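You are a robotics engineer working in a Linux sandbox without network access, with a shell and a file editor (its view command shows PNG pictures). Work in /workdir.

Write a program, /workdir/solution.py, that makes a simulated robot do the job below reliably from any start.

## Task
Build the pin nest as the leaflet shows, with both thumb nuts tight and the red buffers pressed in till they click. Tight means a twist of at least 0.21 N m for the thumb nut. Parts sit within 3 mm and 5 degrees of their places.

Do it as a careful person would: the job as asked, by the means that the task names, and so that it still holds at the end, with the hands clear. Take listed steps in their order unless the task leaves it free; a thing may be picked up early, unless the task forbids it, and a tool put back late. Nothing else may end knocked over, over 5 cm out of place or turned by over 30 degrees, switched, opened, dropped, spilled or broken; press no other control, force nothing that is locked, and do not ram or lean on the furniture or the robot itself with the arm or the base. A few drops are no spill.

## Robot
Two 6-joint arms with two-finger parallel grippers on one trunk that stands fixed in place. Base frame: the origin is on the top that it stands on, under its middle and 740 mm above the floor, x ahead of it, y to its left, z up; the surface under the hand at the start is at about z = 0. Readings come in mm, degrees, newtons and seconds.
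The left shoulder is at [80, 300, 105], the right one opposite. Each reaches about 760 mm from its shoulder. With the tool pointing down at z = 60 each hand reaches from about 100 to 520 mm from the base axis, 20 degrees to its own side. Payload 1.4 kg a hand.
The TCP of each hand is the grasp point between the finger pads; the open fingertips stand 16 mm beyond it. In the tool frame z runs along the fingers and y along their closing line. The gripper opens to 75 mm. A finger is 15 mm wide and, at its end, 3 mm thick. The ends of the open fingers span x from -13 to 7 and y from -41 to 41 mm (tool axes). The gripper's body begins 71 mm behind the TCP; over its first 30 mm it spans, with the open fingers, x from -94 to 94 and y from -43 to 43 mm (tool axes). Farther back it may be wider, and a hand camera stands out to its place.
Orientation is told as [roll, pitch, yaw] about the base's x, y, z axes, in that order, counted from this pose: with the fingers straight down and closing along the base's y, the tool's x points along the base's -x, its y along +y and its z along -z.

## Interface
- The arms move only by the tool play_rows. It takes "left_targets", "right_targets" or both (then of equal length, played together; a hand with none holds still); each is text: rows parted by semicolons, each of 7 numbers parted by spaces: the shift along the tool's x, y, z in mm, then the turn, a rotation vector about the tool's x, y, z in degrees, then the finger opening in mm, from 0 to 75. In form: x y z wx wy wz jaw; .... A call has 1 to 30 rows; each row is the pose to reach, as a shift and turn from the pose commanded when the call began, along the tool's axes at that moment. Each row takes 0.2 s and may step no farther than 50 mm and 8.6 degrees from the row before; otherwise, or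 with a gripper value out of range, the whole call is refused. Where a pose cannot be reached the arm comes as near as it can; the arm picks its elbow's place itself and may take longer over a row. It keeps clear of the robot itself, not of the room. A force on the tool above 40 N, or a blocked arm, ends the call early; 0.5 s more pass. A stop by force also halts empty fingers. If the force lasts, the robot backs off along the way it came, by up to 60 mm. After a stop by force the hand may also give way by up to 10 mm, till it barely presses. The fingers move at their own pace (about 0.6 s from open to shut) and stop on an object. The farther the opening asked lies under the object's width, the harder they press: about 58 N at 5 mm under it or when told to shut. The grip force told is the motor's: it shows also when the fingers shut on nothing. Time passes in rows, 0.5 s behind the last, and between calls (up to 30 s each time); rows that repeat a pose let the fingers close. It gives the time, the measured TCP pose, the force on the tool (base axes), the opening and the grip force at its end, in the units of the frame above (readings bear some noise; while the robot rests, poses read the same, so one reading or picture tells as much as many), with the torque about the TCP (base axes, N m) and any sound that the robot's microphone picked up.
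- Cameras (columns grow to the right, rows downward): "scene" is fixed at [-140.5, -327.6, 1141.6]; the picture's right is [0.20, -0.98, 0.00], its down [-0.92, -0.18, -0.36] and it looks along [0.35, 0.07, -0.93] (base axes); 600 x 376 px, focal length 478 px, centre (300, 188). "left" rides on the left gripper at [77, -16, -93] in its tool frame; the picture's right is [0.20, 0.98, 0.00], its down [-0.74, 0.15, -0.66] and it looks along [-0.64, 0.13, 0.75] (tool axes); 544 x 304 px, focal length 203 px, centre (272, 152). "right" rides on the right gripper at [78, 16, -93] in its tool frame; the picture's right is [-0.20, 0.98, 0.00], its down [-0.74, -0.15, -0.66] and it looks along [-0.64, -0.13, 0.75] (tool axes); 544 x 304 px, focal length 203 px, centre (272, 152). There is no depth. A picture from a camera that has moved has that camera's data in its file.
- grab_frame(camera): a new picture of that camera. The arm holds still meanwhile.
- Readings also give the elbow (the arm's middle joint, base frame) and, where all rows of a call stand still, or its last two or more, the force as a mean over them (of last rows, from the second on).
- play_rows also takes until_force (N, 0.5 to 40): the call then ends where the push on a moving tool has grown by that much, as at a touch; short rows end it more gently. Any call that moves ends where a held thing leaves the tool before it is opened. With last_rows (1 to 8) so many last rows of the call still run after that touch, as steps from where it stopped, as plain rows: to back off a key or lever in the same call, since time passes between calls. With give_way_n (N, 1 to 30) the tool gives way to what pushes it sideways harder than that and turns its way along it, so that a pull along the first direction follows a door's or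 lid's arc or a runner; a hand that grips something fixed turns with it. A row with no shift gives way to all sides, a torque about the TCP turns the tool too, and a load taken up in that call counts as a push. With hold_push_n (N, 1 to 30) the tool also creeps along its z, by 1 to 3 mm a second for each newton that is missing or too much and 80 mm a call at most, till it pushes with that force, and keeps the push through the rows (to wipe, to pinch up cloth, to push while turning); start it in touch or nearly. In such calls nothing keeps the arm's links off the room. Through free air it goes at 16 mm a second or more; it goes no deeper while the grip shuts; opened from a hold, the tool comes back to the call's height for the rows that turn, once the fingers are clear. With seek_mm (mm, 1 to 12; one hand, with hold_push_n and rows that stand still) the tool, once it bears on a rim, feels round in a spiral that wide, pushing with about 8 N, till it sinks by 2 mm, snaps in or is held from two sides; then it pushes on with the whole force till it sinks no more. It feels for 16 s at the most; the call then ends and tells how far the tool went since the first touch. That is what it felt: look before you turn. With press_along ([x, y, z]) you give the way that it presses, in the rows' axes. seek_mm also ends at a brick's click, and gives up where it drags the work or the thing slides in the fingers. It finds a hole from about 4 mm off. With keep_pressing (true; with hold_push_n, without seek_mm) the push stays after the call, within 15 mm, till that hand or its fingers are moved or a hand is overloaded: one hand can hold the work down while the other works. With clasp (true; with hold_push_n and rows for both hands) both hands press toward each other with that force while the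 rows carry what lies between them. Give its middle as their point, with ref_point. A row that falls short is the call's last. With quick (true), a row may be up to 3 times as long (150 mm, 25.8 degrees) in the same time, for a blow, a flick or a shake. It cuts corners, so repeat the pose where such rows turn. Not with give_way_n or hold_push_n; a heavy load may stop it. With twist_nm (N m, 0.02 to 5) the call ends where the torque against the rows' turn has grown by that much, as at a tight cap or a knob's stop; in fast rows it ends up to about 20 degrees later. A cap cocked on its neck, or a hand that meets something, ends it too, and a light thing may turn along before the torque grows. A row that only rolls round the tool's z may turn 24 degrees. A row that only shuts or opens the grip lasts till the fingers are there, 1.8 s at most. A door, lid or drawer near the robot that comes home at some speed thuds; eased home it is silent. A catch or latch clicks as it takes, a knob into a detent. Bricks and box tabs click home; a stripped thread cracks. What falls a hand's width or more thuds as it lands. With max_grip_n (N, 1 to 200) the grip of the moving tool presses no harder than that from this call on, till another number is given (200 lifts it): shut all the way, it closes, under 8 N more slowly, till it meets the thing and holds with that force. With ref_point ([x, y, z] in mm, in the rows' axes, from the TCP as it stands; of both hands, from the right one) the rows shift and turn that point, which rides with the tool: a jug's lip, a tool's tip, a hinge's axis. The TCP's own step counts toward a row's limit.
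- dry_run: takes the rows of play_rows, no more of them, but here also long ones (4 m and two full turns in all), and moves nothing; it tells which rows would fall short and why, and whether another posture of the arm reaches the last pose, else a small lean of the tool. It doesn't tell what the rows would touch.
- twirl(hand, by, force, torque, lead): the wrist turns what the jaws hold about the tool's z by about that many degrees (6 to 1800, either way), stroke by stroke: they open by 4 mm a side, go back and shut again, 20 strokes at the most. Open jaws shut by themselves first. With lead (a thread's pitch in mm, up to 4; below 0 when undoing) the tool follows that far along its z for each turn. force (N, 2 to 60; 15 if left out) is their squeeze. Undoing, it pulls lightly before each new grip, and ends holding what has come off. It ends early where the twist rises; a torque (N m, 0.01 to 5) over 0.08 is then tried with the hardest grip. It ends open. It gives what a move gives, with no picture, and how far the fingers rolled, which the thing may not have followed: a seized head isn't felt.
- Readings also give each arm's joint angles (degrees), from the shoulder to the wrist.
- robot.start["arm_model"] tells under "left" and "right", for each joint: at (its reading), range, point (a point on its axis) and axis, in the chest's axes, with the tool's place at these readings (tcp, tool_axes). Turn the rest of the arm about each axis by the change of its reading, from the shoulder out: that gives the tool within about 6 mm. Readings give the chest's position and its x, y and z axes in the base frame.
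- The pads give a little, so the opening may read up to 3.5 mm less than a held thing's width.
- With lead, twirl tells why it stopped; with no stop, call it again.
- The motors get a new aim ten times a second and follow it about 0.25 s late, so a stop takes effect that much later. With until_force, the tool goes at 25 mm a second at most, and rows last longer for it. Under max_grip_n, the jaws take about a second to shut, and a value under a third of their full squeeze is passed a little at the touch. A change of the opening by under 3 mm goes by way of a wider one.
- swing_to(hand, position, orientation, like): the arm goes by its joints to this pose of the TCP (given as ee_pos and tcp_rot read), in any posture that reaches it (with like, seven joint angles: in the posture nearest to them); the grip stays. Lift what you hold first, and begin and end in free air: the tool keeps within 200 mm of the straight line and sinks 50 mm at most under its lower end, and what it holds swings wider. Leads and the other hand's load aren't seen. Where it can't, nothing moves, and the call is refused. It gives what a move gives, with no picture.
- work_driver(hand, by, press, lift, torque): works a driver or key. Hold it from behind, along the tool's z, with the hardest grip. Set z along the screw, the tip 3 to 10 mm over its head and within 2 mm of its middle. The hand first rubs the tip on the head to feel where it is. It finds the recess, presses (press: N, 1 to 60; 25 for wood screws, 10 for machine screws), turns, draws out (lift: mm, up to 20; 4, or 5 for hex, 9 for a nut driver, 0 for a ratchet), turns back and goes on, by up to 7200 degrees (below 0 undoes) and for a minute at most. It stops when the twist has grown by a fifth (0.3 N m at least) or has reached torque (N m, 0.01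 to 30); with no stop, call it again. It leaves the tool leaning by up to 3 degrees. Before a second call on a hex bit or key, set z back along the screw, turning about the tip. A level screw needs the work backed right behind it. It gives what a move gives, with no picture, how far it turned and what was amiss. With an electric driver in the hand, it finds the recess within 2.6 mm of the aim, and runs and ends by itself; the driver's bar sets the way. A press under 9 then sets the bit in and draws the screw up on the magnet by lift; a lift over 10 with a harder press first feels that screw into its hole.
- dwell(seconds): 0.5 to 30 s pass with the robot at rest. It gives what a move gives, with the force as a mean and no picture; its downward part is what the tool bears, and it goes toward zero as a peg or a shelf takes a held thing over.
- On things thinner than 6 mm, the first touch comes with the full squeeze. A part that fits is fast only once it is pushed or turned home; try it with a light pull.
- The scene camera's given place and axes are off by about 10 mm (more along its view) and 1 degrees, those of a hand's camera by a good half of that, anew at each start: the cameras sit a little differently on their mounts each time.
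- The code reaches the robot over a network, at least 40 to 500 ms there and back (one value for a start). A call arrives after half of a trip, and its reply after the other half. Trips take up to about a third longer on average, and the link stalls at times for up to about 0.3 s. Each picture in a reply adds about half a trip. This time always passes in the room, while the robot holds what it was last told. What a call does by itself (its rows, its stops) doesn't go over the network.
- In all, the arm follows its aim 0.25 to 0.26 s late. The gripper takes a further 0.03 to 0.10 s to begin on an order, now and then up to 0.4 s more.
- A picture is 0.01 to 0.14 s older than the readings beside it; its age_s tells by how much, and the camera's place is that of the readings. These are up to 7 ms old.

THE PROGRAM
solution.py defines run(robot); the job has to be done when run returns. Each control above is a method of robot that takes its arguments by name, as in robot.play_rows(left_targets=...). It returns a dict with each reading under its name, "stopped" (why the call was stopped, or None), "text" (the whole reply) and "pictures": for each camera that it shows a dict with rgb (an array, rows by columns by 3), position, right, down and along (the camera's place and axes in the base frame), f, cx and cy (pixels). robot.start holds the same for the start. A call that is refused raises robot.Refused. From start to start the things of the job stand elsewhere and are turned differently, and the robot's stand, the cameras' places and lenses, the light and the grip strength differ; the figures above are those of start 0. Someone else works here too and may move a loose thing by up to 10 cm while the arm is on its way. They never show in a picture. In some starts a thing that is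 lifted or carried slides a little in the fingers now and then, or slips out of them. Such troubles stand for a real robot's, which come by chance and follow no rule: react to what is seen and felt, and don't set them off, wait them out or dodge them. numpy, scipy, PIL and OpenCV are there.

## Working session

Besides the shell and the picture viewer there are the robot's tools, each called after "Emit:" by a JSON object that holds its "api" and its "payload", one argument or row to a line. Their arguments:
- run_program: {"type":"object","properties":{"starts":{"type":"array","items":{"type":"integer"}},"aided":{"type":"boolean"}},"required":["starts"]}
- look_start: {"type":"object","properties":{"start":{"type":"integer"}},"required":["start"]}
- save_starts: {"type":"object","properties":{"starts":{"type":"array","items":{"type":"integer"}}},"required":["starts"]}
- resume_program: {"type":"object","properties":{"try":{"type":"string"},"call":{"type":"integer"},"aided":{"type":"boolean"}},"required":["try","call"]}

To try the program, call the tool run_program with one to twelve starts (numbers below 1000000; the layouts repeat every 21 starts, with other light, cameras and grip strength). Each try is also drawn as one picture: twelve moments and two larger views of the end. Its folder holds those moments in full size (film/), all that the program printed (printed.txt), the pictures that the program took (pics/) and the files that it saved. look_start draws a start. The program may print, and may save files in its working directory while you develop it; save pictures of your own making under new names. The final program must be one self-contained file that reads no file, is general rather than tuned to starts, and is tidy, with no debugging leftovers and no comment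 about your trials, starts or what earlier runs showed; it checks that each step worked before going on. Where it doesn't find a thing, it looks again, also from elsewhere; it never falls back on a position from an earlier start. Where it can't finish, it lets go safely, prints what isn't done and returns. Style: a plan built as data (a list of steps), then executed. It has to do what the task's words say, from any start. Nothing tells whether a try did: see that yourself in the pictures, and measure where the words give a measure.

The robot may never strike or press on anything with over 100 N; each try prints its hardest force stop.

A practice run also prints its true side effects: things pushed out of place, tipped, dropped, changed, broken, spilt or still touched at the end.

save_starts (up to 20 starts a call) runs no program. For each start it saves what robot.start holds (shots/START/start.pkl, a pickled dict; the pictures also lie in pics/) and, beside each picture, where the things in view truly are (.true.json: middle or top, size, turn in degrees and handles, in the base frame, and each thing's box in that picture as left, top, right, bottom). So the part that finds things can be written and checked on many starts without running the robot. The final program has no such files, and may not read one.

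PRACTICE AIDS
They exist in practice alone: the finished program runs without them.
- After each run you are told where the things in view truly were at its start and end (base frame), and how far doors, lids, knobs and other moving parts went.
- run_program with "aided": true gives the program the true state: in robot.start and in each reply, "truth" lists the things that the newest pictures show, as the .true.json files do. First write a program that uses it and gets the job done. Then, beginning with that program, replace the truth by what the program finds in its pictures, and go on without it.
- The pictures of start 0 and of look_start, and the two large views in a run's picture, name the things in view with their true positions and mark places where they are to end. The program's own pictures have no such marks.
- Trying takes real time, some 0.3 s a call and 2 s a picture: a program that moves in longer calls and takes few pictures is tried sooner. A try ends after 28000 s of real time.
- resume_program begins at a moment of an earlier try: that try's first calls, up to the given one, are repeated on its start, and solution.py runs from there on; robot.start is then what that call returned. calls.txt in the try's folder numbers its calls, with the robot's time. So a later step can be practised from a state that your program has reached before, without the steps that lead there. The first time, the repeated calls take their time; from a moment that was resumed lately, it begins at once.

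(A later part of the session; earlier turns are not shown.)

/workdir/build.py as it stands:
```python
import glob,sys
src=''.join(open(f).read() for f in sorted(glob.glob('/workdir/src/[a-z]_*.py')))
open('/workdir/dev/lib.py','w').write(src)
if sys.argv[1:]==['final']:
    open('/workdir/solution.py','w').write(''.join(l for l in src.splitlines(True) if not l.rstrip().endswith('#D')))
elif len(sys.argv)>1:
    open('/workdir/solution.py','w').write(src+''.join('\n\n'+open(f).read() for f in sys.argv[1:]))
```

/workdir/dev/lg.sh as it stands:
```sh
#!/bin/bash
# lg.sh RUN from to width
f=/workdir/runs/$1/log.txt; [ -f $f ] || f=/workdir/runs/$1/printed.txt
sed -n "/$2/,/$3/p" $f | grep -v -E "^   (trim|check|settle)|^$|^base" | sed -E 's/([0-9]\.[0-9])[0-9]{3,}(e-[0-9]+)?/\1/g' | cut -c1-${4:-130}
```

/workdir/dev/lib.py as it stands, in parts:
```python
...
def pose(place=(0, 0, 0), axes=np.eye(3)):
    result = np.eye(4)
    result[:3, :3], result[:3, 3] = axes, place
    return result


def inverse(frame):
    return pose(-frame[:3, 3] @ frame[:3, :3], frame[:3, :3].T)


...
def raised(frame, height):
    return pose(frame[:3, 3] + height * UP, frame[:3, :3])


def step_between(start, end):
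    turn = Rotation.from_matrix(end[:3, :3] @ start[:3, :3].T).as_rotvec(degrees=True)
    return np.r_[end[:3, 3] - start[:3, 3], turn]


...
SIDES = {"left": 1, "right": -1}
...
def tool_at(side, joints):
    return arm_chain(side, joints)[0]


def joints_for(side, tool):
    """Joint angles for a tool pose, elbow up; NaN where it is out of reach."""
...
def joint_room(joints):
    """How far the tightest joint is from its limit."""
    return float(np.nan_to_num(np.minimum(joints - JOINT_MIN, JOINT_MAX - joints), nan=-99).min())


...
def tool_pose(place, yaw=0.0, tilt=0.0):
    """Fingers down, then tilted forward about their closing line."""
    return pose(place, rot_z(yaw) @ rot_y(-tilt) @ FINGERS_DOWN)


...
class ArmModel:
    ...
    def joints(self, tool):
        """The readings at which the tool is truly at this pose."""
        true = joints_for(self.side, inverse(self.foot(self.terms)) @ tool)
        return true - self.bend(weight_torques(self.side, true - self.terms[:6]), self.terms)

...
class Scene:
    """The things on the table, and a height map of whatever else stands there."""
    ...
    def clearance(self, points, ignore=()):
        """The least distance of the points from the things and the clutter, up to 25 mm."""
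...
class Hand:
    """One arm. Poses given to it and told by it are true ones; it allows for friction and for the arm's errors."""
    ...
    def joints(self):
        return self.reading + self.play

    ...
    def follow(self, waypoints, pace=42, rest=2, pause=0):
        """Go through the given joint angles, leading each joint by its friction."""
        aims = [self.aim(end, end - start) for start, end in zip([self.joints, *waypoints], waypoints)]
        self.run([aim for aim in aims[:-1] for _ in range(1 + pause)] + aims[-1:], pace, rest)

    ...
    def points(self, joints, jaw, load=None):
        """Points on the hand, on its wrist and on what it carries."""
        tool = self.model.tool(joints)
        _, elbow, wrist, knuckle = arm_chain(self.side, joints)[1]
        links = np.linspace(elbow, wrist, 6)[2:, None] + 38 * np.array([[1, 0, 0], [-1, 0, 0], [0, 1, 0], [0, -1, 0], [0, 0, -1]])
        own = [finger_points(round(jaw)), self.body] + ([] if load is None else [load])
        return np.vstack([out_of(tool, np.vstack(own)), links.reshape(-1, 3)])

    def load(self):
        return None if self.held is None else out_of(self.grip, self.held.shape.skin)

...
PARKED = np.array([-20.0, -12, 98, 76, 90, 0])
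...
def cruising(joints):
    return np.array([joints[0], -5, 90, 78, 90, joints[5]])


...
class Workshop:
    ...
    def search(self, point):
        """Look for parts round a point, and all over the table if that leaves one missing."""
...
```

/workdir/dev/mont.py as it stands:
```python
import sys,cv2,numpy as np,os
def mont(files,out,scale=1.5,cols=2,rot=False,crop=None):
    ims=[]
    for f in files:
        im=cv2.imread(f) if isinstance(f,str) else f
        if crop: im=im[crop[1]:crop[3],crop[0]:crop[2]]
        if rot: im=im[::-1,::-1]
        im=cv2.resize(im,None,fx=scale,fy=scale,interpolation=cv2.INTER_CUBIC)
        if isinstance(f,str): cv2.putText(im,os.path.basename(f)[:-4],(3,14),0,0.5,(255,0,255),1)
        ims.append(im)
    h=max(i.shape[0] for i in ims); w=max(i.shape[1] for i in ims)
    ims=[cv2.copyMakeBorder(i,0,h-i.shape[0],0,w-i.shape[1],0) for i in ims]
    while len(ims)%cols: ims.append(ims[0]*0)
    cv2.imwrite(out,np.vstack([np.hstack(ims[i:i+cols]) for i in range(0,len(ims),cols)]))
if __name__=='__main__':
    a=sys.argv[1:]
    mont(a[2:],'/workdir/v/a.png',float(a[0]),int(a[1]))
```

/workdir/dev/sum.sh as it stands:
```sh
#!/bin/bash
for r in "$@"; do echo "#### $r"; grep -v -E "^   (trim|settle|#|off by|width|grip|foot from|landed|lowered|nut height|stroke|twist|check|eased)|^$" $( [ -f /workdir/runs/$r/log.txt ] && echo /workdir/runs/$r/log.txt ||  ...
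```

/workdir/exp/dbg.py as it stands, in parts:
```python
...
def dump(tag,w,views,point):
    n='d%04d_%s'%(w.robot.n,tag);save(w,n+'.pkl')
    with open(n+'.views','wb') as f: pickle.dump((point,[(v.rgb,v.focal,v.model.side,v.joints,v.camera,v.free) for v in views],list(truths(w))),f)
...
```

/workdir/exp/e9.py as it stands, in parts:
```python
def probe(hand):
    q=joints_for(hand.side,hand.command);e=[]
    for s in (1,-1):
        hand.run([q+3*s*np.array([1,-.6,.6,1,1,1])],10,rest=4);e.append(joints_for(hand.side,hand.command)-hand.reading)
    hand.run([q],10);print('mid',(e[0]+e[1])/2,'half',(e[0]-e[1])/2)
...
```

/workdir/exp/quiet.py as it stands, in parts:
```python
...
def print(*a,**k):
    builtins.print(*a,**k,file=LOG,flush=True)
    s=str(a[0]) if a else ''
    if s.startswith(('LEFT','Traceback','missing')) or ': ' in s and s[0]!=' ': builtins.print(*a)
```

```bash
cd /workdir && python3 dev/mont.py 0.42 3 runs/039_start127/t18{6,7,8}_part.jpg $(ls runs/039_start117/t*_part.jpg | tail -8 | head -3); bash dev/sum.sh 039_start117 | grep -v "sure of" | sed -n 1,46p | cut -c1-135; bash dev/lg.sh 039_start129 "== steel pin 6" "upset" 110 | tail -9;  bash dev/lg.sh 039_start129 "== buffer 2 in" "LEFT" 110 | grep -v "#" | tail -14
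```

```text
#### 039_start117
base [259.  52.   9.] 0; keeper [ 353. -222.   20.] 0; holder [298. 329.   9.] 0; stud [260. -43.  33.] 0; stud [258. 147.  33.] 0; pla
== brass pin in the middle hole  t 301.9 call 152 real 397
   chose 13.3 left [ 25.73 146.12  36.56] lean 0.2 tilt -1.1 spin -0.0
== steel pin 1 in its hole  t 364.1 call 175 real 479
   chose 16.3 left [399.21 196.58  35.25] lean 0.2 tilt 1.0 spin -0.2
== steel pin 2 in its hole  t 414.4 call 209 real 557
   chose 20.6 left [386.36  93.73  35.04] lean 0.3 tilt 3.6 spin -0.2
steel pin 2 in its hole: the steel pin is not where it was
== steel pin 2 in its hole upset t 418.2 call 211 real 562
   searched [386.18  95.56 100.76] 3 missing {'steel pin': 1}
   swept; missing {}
   truth steel pin [317.0, 469.0, 17.0] tilt 93 ours (array([313., 472.,  18.]), 94)
   truth steel pin [420.0, 44.0, 16.0] tilt 99 ours (array([418.,  48.,  18.]), 98)
== steel pin 2 in its hole  t 485.6 call 248 real 642
   chose 17.6 left [148.53 192.76  35.62] lean 0.0 tilt -2.5 spin 0.0
== steel pin 3 in its hole  t 515.5 call 266 real 687
   chose 78.7 left [312.79 472.03  17.66] lean 93.5 tilt 119.0 spin 8.4
   swung to 28.5 lean 68.0 [ 3.19 -0.11 47.19]
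   swung to 28.5 lean 68.5 [ 0.14 -0.24 47.89]
   swung to 25.2 lean 64.9 [-0.35 -0.36 48.42]
== steel pin 4 in its hole  t 591.6 call 306 real 777
   chose 90.2 right [418.19  47.84  17.91] lean 98.1 tilt -100.0 spin 11.7
   swung to -105.6 lean 145.7 [ 2.57  0.19 45.8 ]
   swung to 28.3 lean 11.4 [-5.61 -0.03 47.49]
== steel pin 5 in its hole  t 659.2 call 342 real 861
   chose 440.3 left [150.88 288.97  35.64] lean 0.1 tilt 4.2 spin -0.1
steel pin 5 in its hole: something is in the way to the steel pin
== steel pin 5 in its hole upset t 669.1 call 346 real 872
   searched [153.23 290.15  97.99] 2 missing {}
== steel pin 5 in its hole  t 678.4 call 354 real 883
   chose 432.1 left [ 45.28 390.6   56.35] lean 0.2 tilt 1.3 spin 0.0
steel pin 5 in its hole: the steel pin is not where it was
== steel pin 5 in its hole upset t 683.9 call 357 real 891
   searched [162.23 298.16 146.45] 2 missing {}
   truth steel pin [37.0, 386.0, 56.0] tilt 4 ours (array([ 45., 391.,  56.]), 0)
== steel pin 5 in its hole  t 694.6 call 365 real 902
   chose 453.9 left [151.19 289.62  36.7 ] lean 0.2 tilt 9.9 spin 0.0
steel pin 5 in its hole: something is in the way to the steel pin
== steel pin 5 in its hole upset t 701.6 call 368 real 913
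   searched [142.17 300.27 123.93] 2 missing {}
   truth steel pin [37.0, 386.0, 56.0] tilt 4 ours (array([ 45., 391.,  56.]), 0)
   truth steel pin [36.0, 386.0, 56.0] tilt 4 ours (array([ 45., 391.,  56.]), 0)
== steel pin 5 in its hole  t 710.8 call 376 real 922
   chose 459.5 left [ 45.28 390.6   56.35] lean 0.2 tilt 1.3 spin 0.0
steel pin 5 in its hole: the steel pin is not where it was
   foot from entry [-2.23  2.34  4.36] [ 2.51 -3.1 ]
   landed [-0.23 -0.05 -4.81]
   #193 held score 0.65 seen 0.48 moved [ 0.22 -0.26  0.11 -0.72 -0.4   0.07]
   #194 base score 0.69 seen 0.25 moved [ 0.63 -0.24  0.41  0.15  0.34  0.57]
   foot from entry [-0.25  0.66 -5.57] [ 3.85 -1.15]
== buffer 2 clicked home  t 975.4 call 475 real 1750
   lowered [ 0.8  -1.2  -2.29] [2.1, 1.3, 13.2] 
buffer 2 clicked home: the buffer has not clicked
== buffer 2 clicked home upset t 983.1 call 479 real 1771
   grip [-3.67  0.32 30.08] -5.6
   foot from entry [-0.09  0.7  62.58] [0.16 0.14]
   foot from entry [-2.23  2.34  4.36] [ 2.51 -3.1 ]
   landed [-0.23 -0.05 -4.81]
   foot from entry [-0.25  0.66 -5.57] [ 3.85 -1.15]
== buffer 2 clicked home  t 975.4 call 475 real 1750
   lowered [ 0.8  -1.2  -2.29] [2.1, 1.3, 13.2] 
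buffer 2 clicked home: the buffer has not clicked
== buffer 2 clicked home upset t 983.1 call 479 real 1771
   searched [ 262.59 -203.79   84.1 ] 3 missing {}
== buffer 2 clicked home  t 1003.8 call 490 real 1789
   HEARD snap call 497
   off by [-0.72 -1.75  1.67]
LEFT [] real 1840
```

View /workdir/v/a.png

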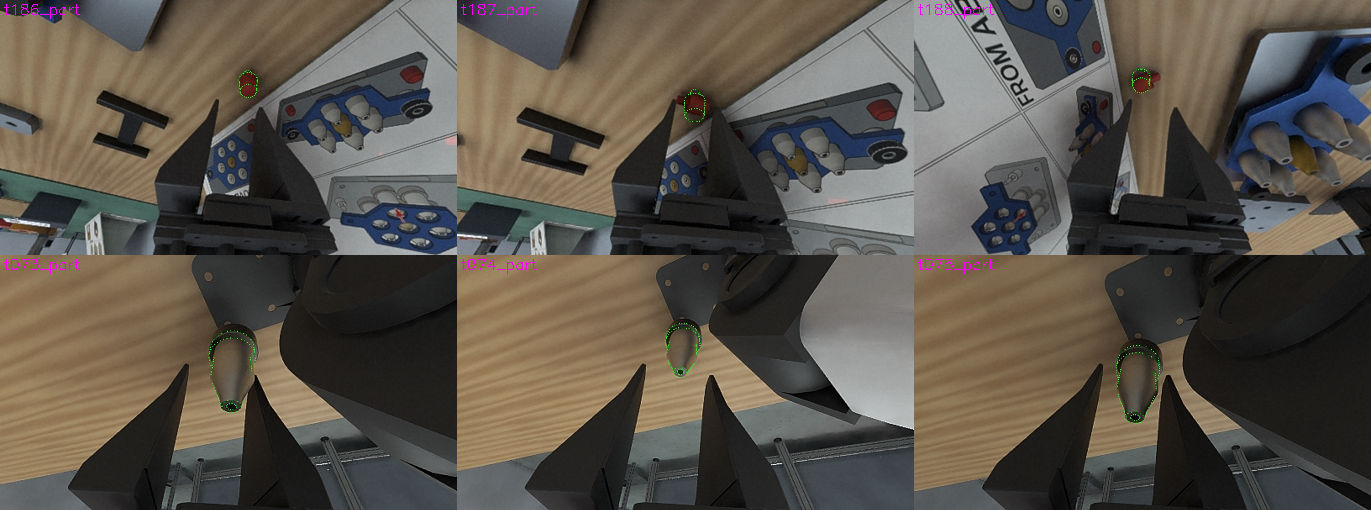

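```bash
cd /workdir && cat > exp/e17.py <<'E'
def run(robot):
    hands=[Hand(robot,n) for n in SIDES];P=PARKED+[-45,0,0,0,0,0]
    for h in hands: h.follow([np.array([h.joints[0], -5, 90, 78, 90, 0]), P], rest=0)
    sc=Scene([h.model for h in hands]);out=[];t0=time.time();shown=0
    for p in ((145,248,37),(151,289,37),(70,379,57)):
        p=np.array(p,float)
        for h in hands:
            for tilt in (0,20,35,50,65,-20,-35,-50,-65,-80):
                for yaw in range(0,360,30):
                    t=tool_pose(p,yaw,tilt)@pose((0,0,-6));j=joints_for(h.side,t);up=joints_for(h.side,raised(t,45))
                    if min(joint_room(j),joint_room(up))<2: continue
                    pts=h.points(j,45);gap=sc.clearance(pts)
                    if gap<0 or pts[:,2].min()<0: continue
                    c=cruising(up);c[0]=min(c[0],60);way=[h.joints,c,up,j]
                    path=[q for a,b in zip(way,way[1:]) for q in np.linspace(a,b,int(np.abs(b-a).max()/25)+2)[1:]]
                    rows=';'.join(' '.join('%.2f'%v for v in (*step_between(pose(),inverse(h.command)@tool_at(h.side,q)),45)) for q in path)
                    try: a=robot.dry_run(**{h.name+'_targets':rows})
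                    except robot.Refused as e: a={'text':'REFUSED '+str(e)}
                    out.append((p,h.side,tilt,yaw,j,gap,len(path),a['text']))
                    if 'short' in a['text'] and shown<3 and len(out)%7==0: shown+=1;print(len(path),a['text'][:700])
    pickle.dump(out,open('probe.pkl','wb'));print(len(out),time.time()-t0)
    h=hands[0];t=tool_pose((150,248,60),0,0);j=joints_for(1,t)
    h.follow([cruising(j),joints_for(1,raised(t,80))]);h.follow([j]);print({k:v for k,v in h.reply.items() if k not in('truth','pictures') and 'right' not in k})
E
python3 build.py exp/dbg.py exp/e17.py; bash dev/lg.sh 039_start117 "== steel pin 1" "== steel pin 2" 120 | grep -v "#"
```

```text
== steel pin 1 in its hole  t 364.1 call 175 real 479
   chose 16.3 left [399.21 196.58  35.25] lean 0.2 tilt 1.0 spin -0.2
   off by [0.4  0.57 1.57]
   width 26.6 59.9
   grip [-5.95  0.78 45.26] -5.6
   foot from entry [-2.99  3.69 65.84] [ 1.01 -5.9 ]
   foot from entry [-0.6   0.1   3.73] [0.63 0.12]
   landed [ 1.7  -2.19 -0.17]
   foot from entry [ 1.67 -2.69  1.32] [0.92 0.01]
   foot from entry [-0.67 -2.09  2.77] [ 0.03 -0.16]
   landed [ -1.93   2.17 -10.14]
   foot from entry [-0.35  0.69 -9.67] [ 1.12 -2.36]
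   lowered [1.32 0.88 0.92] [3.4, -5.2, 4.6] 
== steel pin 2 in its hole  t 414.4 call 209 real 557
```

Emit:
{"api": "run_program", "payload": {
  "starts": [16],
  "aided": true
}}

```text
start 16: the program ran to its end; ended at 14 s after 47 calls; force stops 0; side effects: nest pin is still touched; picture: runs/040_start16/film.png
truly, at the start (base frame, mm): brass datum pin middle [102.0, 24.0, 35.0], turned 104.0 degrees; steel nest pin middle [441.0, 91.0, 35.0], turned -100.0 degrees; steel nest pin middle [126.0, 210.0, 35.0], turned -50.0 degrees; steel nest pin middle [166.0, 20.0, 35.0], turned -60.0 degrees; steel nest pin middle [426.0, 255.0, 35.0], turned 145.0 degrees; steel nest pin middle [300.0, 329.0, 35.0], turned -12.0 degrees; steel nest pin middle [440.0, 191.0, 16.0], turned 80.0 degrees; keeper plate middle [399.0, -312.0, 20.0], turned -85.0 degrees; spacer sleeve middle [133.0, -120.0, 6.0], turned 61.0 degrees; thumb nut middle [446.0, -95.0, 8.0], turned -89.0 degrees; push-in buffer middle [276.0, -200.0, 15.0], turned 177.0 degrees; thumb nut middle [439.0, -150.0, 8.0], turned 90.0 degrees; push-in buffer middle [142.0, -425.0, 15.0], turned 15.0 degrees; plate rest middle [399.0, -312.0, 8.0], turned -85.0 degrees; red light module middle [350.0, 415.0, 15.0], turned -90.0 degrees; pin holder middle [300.0, 210.0, 9.0], turned -90.0 degrees
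truly, at the end (base frame, mm): brass datum pin middle [102.0, 24.0, 35.0], turned 104.0 degrees; steel nest pin middle [441.0, 91.0, 35.0], turned -100.0 degrees; steel nest pin middle [114.0, 208.0, 35.0], turned -52.0 degrees; steel nest pin middle [166.0, 20.0, 35.0], turned -60.0 degrees; steel nest pin middle [426.0, 255.0, 35.0], turned 145.0 degrees; steel nest pin middle [300.0, 329.0, 35.0], turned -12.0 degrees; steel nest pin middle [440.0, 191.0, 16.0], turned 80.0 degrees; keeper plate middle [399.0, -312.0, 20.0], turned -85.0 degrees; spacer sleeve middle [204.0, -253.0, 6.0], turned 21.0 degrees; spacer sleeve middle [133.0, -120.0, 6.0], turned 61.0 degrees; thumb nut middle [446.0, -95.0, 8.0], turned -89.0 degrees; thumb nut middle [439.0, -150.0, 8.0], turned 90.0 degrees; push-in buffer middle [142.0, -425.0, 15.0], turned 15.0 degrees; pin holder middle [300.0, 210.0, 9.0], turned -90.0 degrees; white light module middle [300.0, 415.0, 15.0], turned -90.0 degrees; buffer holder middle [245.0, -385.0, 8.0], turned -90.0 degrees
7 left hand would fall short: row 4, 5, 6, 7 (row 4: joint 4 at its end (1 is at the shoulder); short by 76.0 mm and 198.0 degrees; no clear posture reaches the last pose from here; it does with the tool turned by [14.0, 24.0, -10.0] degrees about the base axes)
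5 left hand would fall short: row 4, 5 (row 4: the arm would meet the robot's body; short by 20.0 mm and 6.0 degrees; no clear posture reaches the last pose from here; it does with the tool turned by [-13.0, 8.0, 0.0] degrees about the base axes)
9 right hand would fall short: row 8, 9 (row 8: joint 4 at its end (1 is at the shoulder); short by 123.0 mm and 249.0 degrees; no clear posture reaches the last pose from here; it does with the tool turned by [-13.0, 1.0, 8.0] degrees about the base axes)
43 14.144731283187866
{'stopped': None, 'text': "time: 14.3\nleft_ee_pos: [148.2, 246.8, 57.9]\nleft_tcp_rot: [0.1, 1.3, -0.2]\nleft_force: [2.3, 0.4, 2.5]\nleft_mean force: [1.39, 0.52, 2.47]\nleft_ft_torque: [0.04, 0.06, -0.08]\nleft_gripper_width: 74.9\nleft_gripper_force: 0.0\nleft_joint angles: [21.5, -27.3, 0.0, 140.7, 67.7, 89.6, 21.3]\nleft_elbow: [-33.8, 336.9, 339.9]\nright_ee_pos: [157.7, -514.2, 197.9]\nright_tcp_rot: [-0.1, -18.1, -64.9]\nright_force: [1.4, -2.5, 3.5]\nright_mean force: [1.38, -3.18, 3.27]\nright_ft_torque: [0.04, 0.04, 0.05]\nright_gripper_width: 74.9\nright_gripper_force: 0.0\nright_joint angles: [-65.5, -12.6, 0.0, 98.5, 76.0, 90.0, -0.5]\nright_elbow: [43.9, -266.0, 363.2]\nleft joints allow a turn about the tool's z of: [10.0, -10.0]\nchest position: [0.0, -0.0, 105.1]\nchest axes: [[1.0, 0.0, 0.0], [0.0, 1.0, 0.0], [0.0, 0.0, 1.0]]", 'time': 14.3, 'left_ee_pos': [148.2, 246.8, 57.9], 'left_tcp_rot': [0.1, 1.3, -0.2], 'left_force': [2.3, 0.4, 2.5], 'left_mean force': [1.39, 0.52, 2.47], 'left_ft_torque': [0.04, 0.06, -0.08], 'left_gripper_width': 74.9, 'left_gripper_force': 0.0, 'left_joint angles': [21.5, -27.3, 0.0, 140.7, 67.7, 89.6, 21.3], 'left_elbow': [-33.8, 336.9, 339.9], "left joints allow a turn about the tool's z of": [10.0, -10.0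], 'chest position': [0.0, -0.0, 105.1], 'chest axes': [[1.0, 0.0, 0.0], [0.0, 1.0, 0.0], [0.0, 0.0, 1.0]]}
```

```bash
cd /workdir && cat > dev/q1.py <<'E'
import pickle,re,numpy as np
np.set_printoptions(precision=0,suppress=True,linewidth=190)
for p,side,tilt,yaw,j,gap,n,text in pickle.load(open('/workdir/runs/040_start16/probe.pkl','rb')):
    m=re.search(r'short: row ([\d, ]+) \(row \d+: ([^;(]*).*?short by ([\d.]+)',text)
    print(p[:2],side,tilt,yaw,j,round(gap),n,'OK' if 'every' in text else (m.groups() if m else text[:60]))
E
python3 dev/q1.py | sed 's/the arm would meet the robot.s//; s/\. / /g; s/  */ /g'; ls runs/*/probe.pkl
```

```text
[145 248.] 1 0 0 [ 22 -29 145 64 90 22.] 0 7 OK
[145 248.] 1 0 30 [ 14 -32 146 66 90 44.] 9 7 ('6, 7', " body", '13.0')
[145 248.] 1 0 60 [ 7 -38 149 69 90 67.] 4 6 ('5, 6', " body", '20.0')
[145 248.] 1 0 240 [ 55 -37 148 69 90 -65.] 4 8 ('5, 6, 7, 8', 'joint 4 at its end ', '83.0')
[145 248.] 1 0 270 [ 48 -32 146 66 90 -42.] 2 8 ('7, 8', " body", '11.0')
[145 248.] 1 20 60 [ 41 -38 148 75 110 102.] 4 8 ('7, 8', " body", '20.0')
[145 248.] 1 20 240 [ 21 -39 148 74 70 -99.] 4 7 ('4, 5, 6, 7', 'joint 4 at its end ', '76.0')
[145 248.] 1 -20 0 [ 16 -6 137 69 85 15.] 7 7 OK
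[145 248.] 1 -20 30 [ 1 -12 141 68 80 29.] 24 6 ('5, 6', " body", '6.0')
[145 248.] 1 -20 60 [-14 -21 147 68 76 44.] 6 6 ('5, 6', " body", '20.0')
[145 248.] 1 -20 240 [ 76 -20 147 68 104 -42.] 7 9 ('8, 9', 'joint 6 at its end ', '57.0')
[145 248.] 1 -20 270 [ 61 -11 141 68 100 -28.] 2 9 ('9', " body", '27.0')
[145 248.] 1 -20 330 [ 31 -4 135 69 90 1.] 4 7 ('7', " body", '16.0')
[145 248.] 1 -35 0 [ 13 10 131 74 82 11.] 25 7 OK
[145 248.] 1 -35 30 [ -4 5 136 71 76 21.] 24 6 OK
[145 248.] 1 -35 60 [-23 -4 145 69 70 32.] 10 5 ('4, 5', " body", '22.0')
[145 248.] 1 -35 240 [ 84 -3 144 69 110 -31.] 12 9 ('8, 9', 'joint 6 at its end ', '55.0')
[145 248.] 1 -35 270 [ 66 5 136 72 104 -20.] 15 9 ('9', " body", '30.0')
[145 248.] 1 -35 300 [ 48 10 130 74 97 -10.] 20 8 ('8', " body", '25.0')
[145 248.] 1 -35 330 [ 31 12 128 75 90 1.] 25 7 OK
[145 248.] 1 -50 60 [-28 13 142 71 66 22.] 16 5 ('4, 5', " body", '20.0')
[145 248.] 1 -50 240 [ 89 14 140 71 114 -21.] 4 9 ('8, 9', 'joint 6 at its end ', '53.0')
[145 248.] -1 35 60 [ 84 45 65 37 103 20.] 4 9 ('9', 'the arm would meet the other arm', '46.0')
[145 248.] -1 35 90 [80 43 68 34 84 -8.] 0 9 ('8, 9', 'the arm would meet the other arm', '17.0')
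[145 248.] -1 35 120 [ 77 50 55 48 67 -38.] 7 10 ('9, 10', 'joint 4 at its end ', '90.0')
[145 248.] -1 50 60 [ 86 35 90 8 110 17.] 0 10 ('10', 'the arm would meet the other arm', '45.0')
[145 248.] -1 50 90 [79 33 94 4 82 -7.] 15 10 ('10', " body", '24.0')
[145 248.] -1 50 120 [ 73 40 80 21 56 -34.] 20 9 ('8, 9', 'joint 4 at its end ', '123.0')
[145 248.] -1 -50 330 [64 66 44 65 40 97.] 25 10 OK
[151 289.] 1 0 30 [ -5 -32 146 66 90 25.] 3 6 ('6', " body", '14.0')
[151 289.] 1 -20 30 [-12 -9 139 69 84 17.] 6 6 OK
[151 289.] 1 -20 60 [-28 -15 143 69 80 30.] 14 5 ('4, 5', " body", '19.0')
[151 289.] 1 -20 270 [ 51 -20 146 69 103 -38.] 2 8 ('7, 8', " body", '25.0')
[151 289.] 1 -35 0 [ 3 10 130 74 88 2.] 21 6 OK
[151 289.] 1 -35 30 [-15 8 133 73 82 12.] 20 6 OK
[151 289.] 1 -35 60 [-34 2 139 71 75 22.] 16 5 ('4, 5', " body", '16.0')
[151 289.] 1 -35 270 [ 58 -2 143 70 108 -27.] 8 8 ('7, 8', " body", '23.0')
[151 289.] 1 -35 300 [ 39 5 136 72 102 -18.] 9 8 ('7, 8', " body", '8.0')
[151 289.] 1 -35 330 [ 21 9 131 74 95 -8.] 17 7 OK
[151 289.] 1 -50 60 [-37 19 135 74 72 15.] 16 5 ('4', " body", '15.0')
[151 289.] 1 -50 90 [-59 11 144 70 67 21.] 4 5 ('4, 5', " body", '37.0')
[151 289.] 1 -50 270 [ 62 15 140 72 111 -19.] 15 9 ('8, 9', " body", '20.0')
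[151 289.] -1 50 120 [ 74 50 62 28 57 -34.] 12 10 ('9, 10', 'joint 4 at its end ', '94.0')
runs/032_start16/probe.pkl
runs/040_start16/probe.pkl
```

```bash
cd /workdir && grep -A14 -m1 "== buffer 2 in its hole  t" runs/039_start127/log.txt | cut -c1-130; grep -h "check buffer" runs/039_start127/log.txt | head -3 | cut -c1-100; grep -h "^   check" runs/039_*/log.txt | awk '{k=$2; s=""; for(i=3;i<=NF;i++) if($i ~ /^[01]\.[0-9][0-9]$/ && $(i-1) ~ /^[0-9]$/) s=$i; if(s!="") print k,s}' | sort | awk '{a[$1]=a[$1]" "$2} END{for(k in a) print k,a[k]}' | cut -c1-700; grep -B1 -A12 -m1 "== steel pin 2 in its hole  t" runs/039_start117/log.txt | cut -c1-130; ls runs/039_start117/film | head -14 | tr '\n' ' '; python3 dev/mont.py 0.5 2 runs/039_start117/t0{08,09,10,20}*.jpg; ls runs/039_start117/t0[012]*.jpg | xargs -n1 basename | tr '\n' ' '
```

```text
== buffer 2 in its hole  t 1059.7 call 488 real 1854
   chose 31.612422318336883 left [460.67  30.82  13.66] lean 0.1661498083725908 tilt 10.0 spin 0.11823449539445538
   #186 part score 0.72 seen 1.00 moved [ 2.2   0.3   0.13 -0.01 -0.02  0.01]
   settle [ 3.53 -3.88  7.37] [ 0.09 -0.39 -0.98 -0.1  -0.2  -0.32]
   settle [-0.5  -0.9   1.63] [ 0.09 -0.25  0.09 -0.02 -0.09  0.01]
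   #187 part score 0.33 seen 1.00 moved [ 0.24 -0.06  0.26 -0.01  0.03  0.  ]
buffer 2 in its hole: the buffer is not where it was

== buffer 2 in its hole upset t 1075.8 call 494 real 1869
   check buffer [462.86  31.12  13.78] 3 0.47 [ 0.82 -2.12 -0.25]
   searched [461.23  33.55  36.25] 3 missing {}
   truth buffer [469.0, 29.0, 9.0] tilt 90 ours (array([463.,  31.,  14.]), 0)

== buffer 2 in its hole  t 1096.1 call 505 real 1887
   chose 53.85449524963968 left [462.86  31.12  13.78] lean 0.192187505836992 tilt -6.78536559008763e-16 spin -0.19210378310893678
   check buffer [462.86  31.12  13.78] 3 0.47 [ 0.82 -2.12 -0.25]
   check buffer [472.66  24.75  13.02] 3 0.00 [2.79 0.55 0.45]
nut  0.85 0.89
buffer  0.00 0.47 0.73
steel  0.04 0.07 0.16 0.34 0.42 0.42 0.52 0.59 0.69 0.73 0.74 0.77 0.77 0.78 0.78
sleeve  0.77

== steel pin 2 in its hole  t 414.4 call 209 real 557
   chose 20.606640818281278 left [386.36  93.73  35.04] lean 0.3153980687947656 tilt 3.656831258336381e-17 spin -0.285241548030190
   #27 part score 0.14 seen 1.00 moved [ 1.48 -1.1  -0.03  0.01  0.04  0.  ]
steel pin 2 in its hole: the steel pin is not where it was

== steel pin 2 in its hole upset t 418.2 call 211 real 562
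   check steel pin [386.36  93.73  35.04] 3 0.04 [ 0.44 -1.14 -0.45]
   sure of steel pin [(0.33, [430.0, 53.0, 36.0], 0), (0.3, [280.0, 104.0, 54.0], 0), (0.29, [429.0, 34.0, 36.0], 0), (0.29, [415.
   sure of steel pin [(0.78, [418.0, 48.0, 18.0], 98), (0.36, [431.0, 34.0, 16.0], 97), (0.36, [429.0, 56.0, 14.0], 101), (0.3, [2
   sure of steel pin [(0.37, [455.0, -36.0, 35.0], 0), (0.35, [456.0, -20.0, 34.0], 0), (0.32, [452.0, 143.0, 35.0], 0), (0.32, [4
   sure of steel pin [(0.34, [453.0, -21.0, 15.0], 99), (0.3, [454.0, 118.0, 18.0], 98), (0.29, [452.0, 167.0, 16.0], 99), (0.28, 
   searched [386.18  95.56 100.76] 3 missing {'steel pin': 1}
   sure of steel pin [(0.56, [45.0, 391.0, 56.0], 0), (0.39, [301.0, 518.0, 34.0], 0), (0.36, [196.0, 830.0, 35.0], 0), (0.34, [44
00_0s.png 01_27s.png 02_63s.png 03_91s.png 04_167s.png 05_221s.png 06_328s.png 07_409s.png 08_573s.png 09_710s.png 10_938s.png 11_1028s.png t001_part.jpg t002_part.jpg t003_held.jpg t004_held.jpg t005_base.jpg t006_held.jpg t007_base.jpg t008_held.jpg t009_base.jpg t010_base.jpg t011_seated.jpg t012_part.jpg t013_part.jpg t014_held.jpg t015_held.jpg t016_base.jpg t017_held.jpg t018_base.jpg t019_held.jpg t020_base.jpg t021_held.jpg t022_base.jpg t023_held.jpg t024_base.jpg t025_base.jpg t026_seated.jpg t027_part.jpg t028_part.jpg t029_part.jpg 
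```

```bash
cd /workdir && python3 dev/mont.py 0.6 2 runs/039_start117/film/06_328s.png runs/039_start117/film/07_409s.png; cp v/a.png v/b.png;  python3 dev/mont.py 0.32 4 runs/039_start117/t0{04,10,12,13,15,17,21,27}*.jpg; python3 -c "
import cv2,numpy as np
a,b=cv2.imread('v/a.png'),cv2.imread('v/b.png');w=max(a.shape[1],b.shape[1])
cv2.imwrite('v/a.png',np.vstack([cv2.copyMakeBorder(x,0,0,0,w-x.shape[1],0) for x in (b,a)]))"
```

```text
(no output)
```

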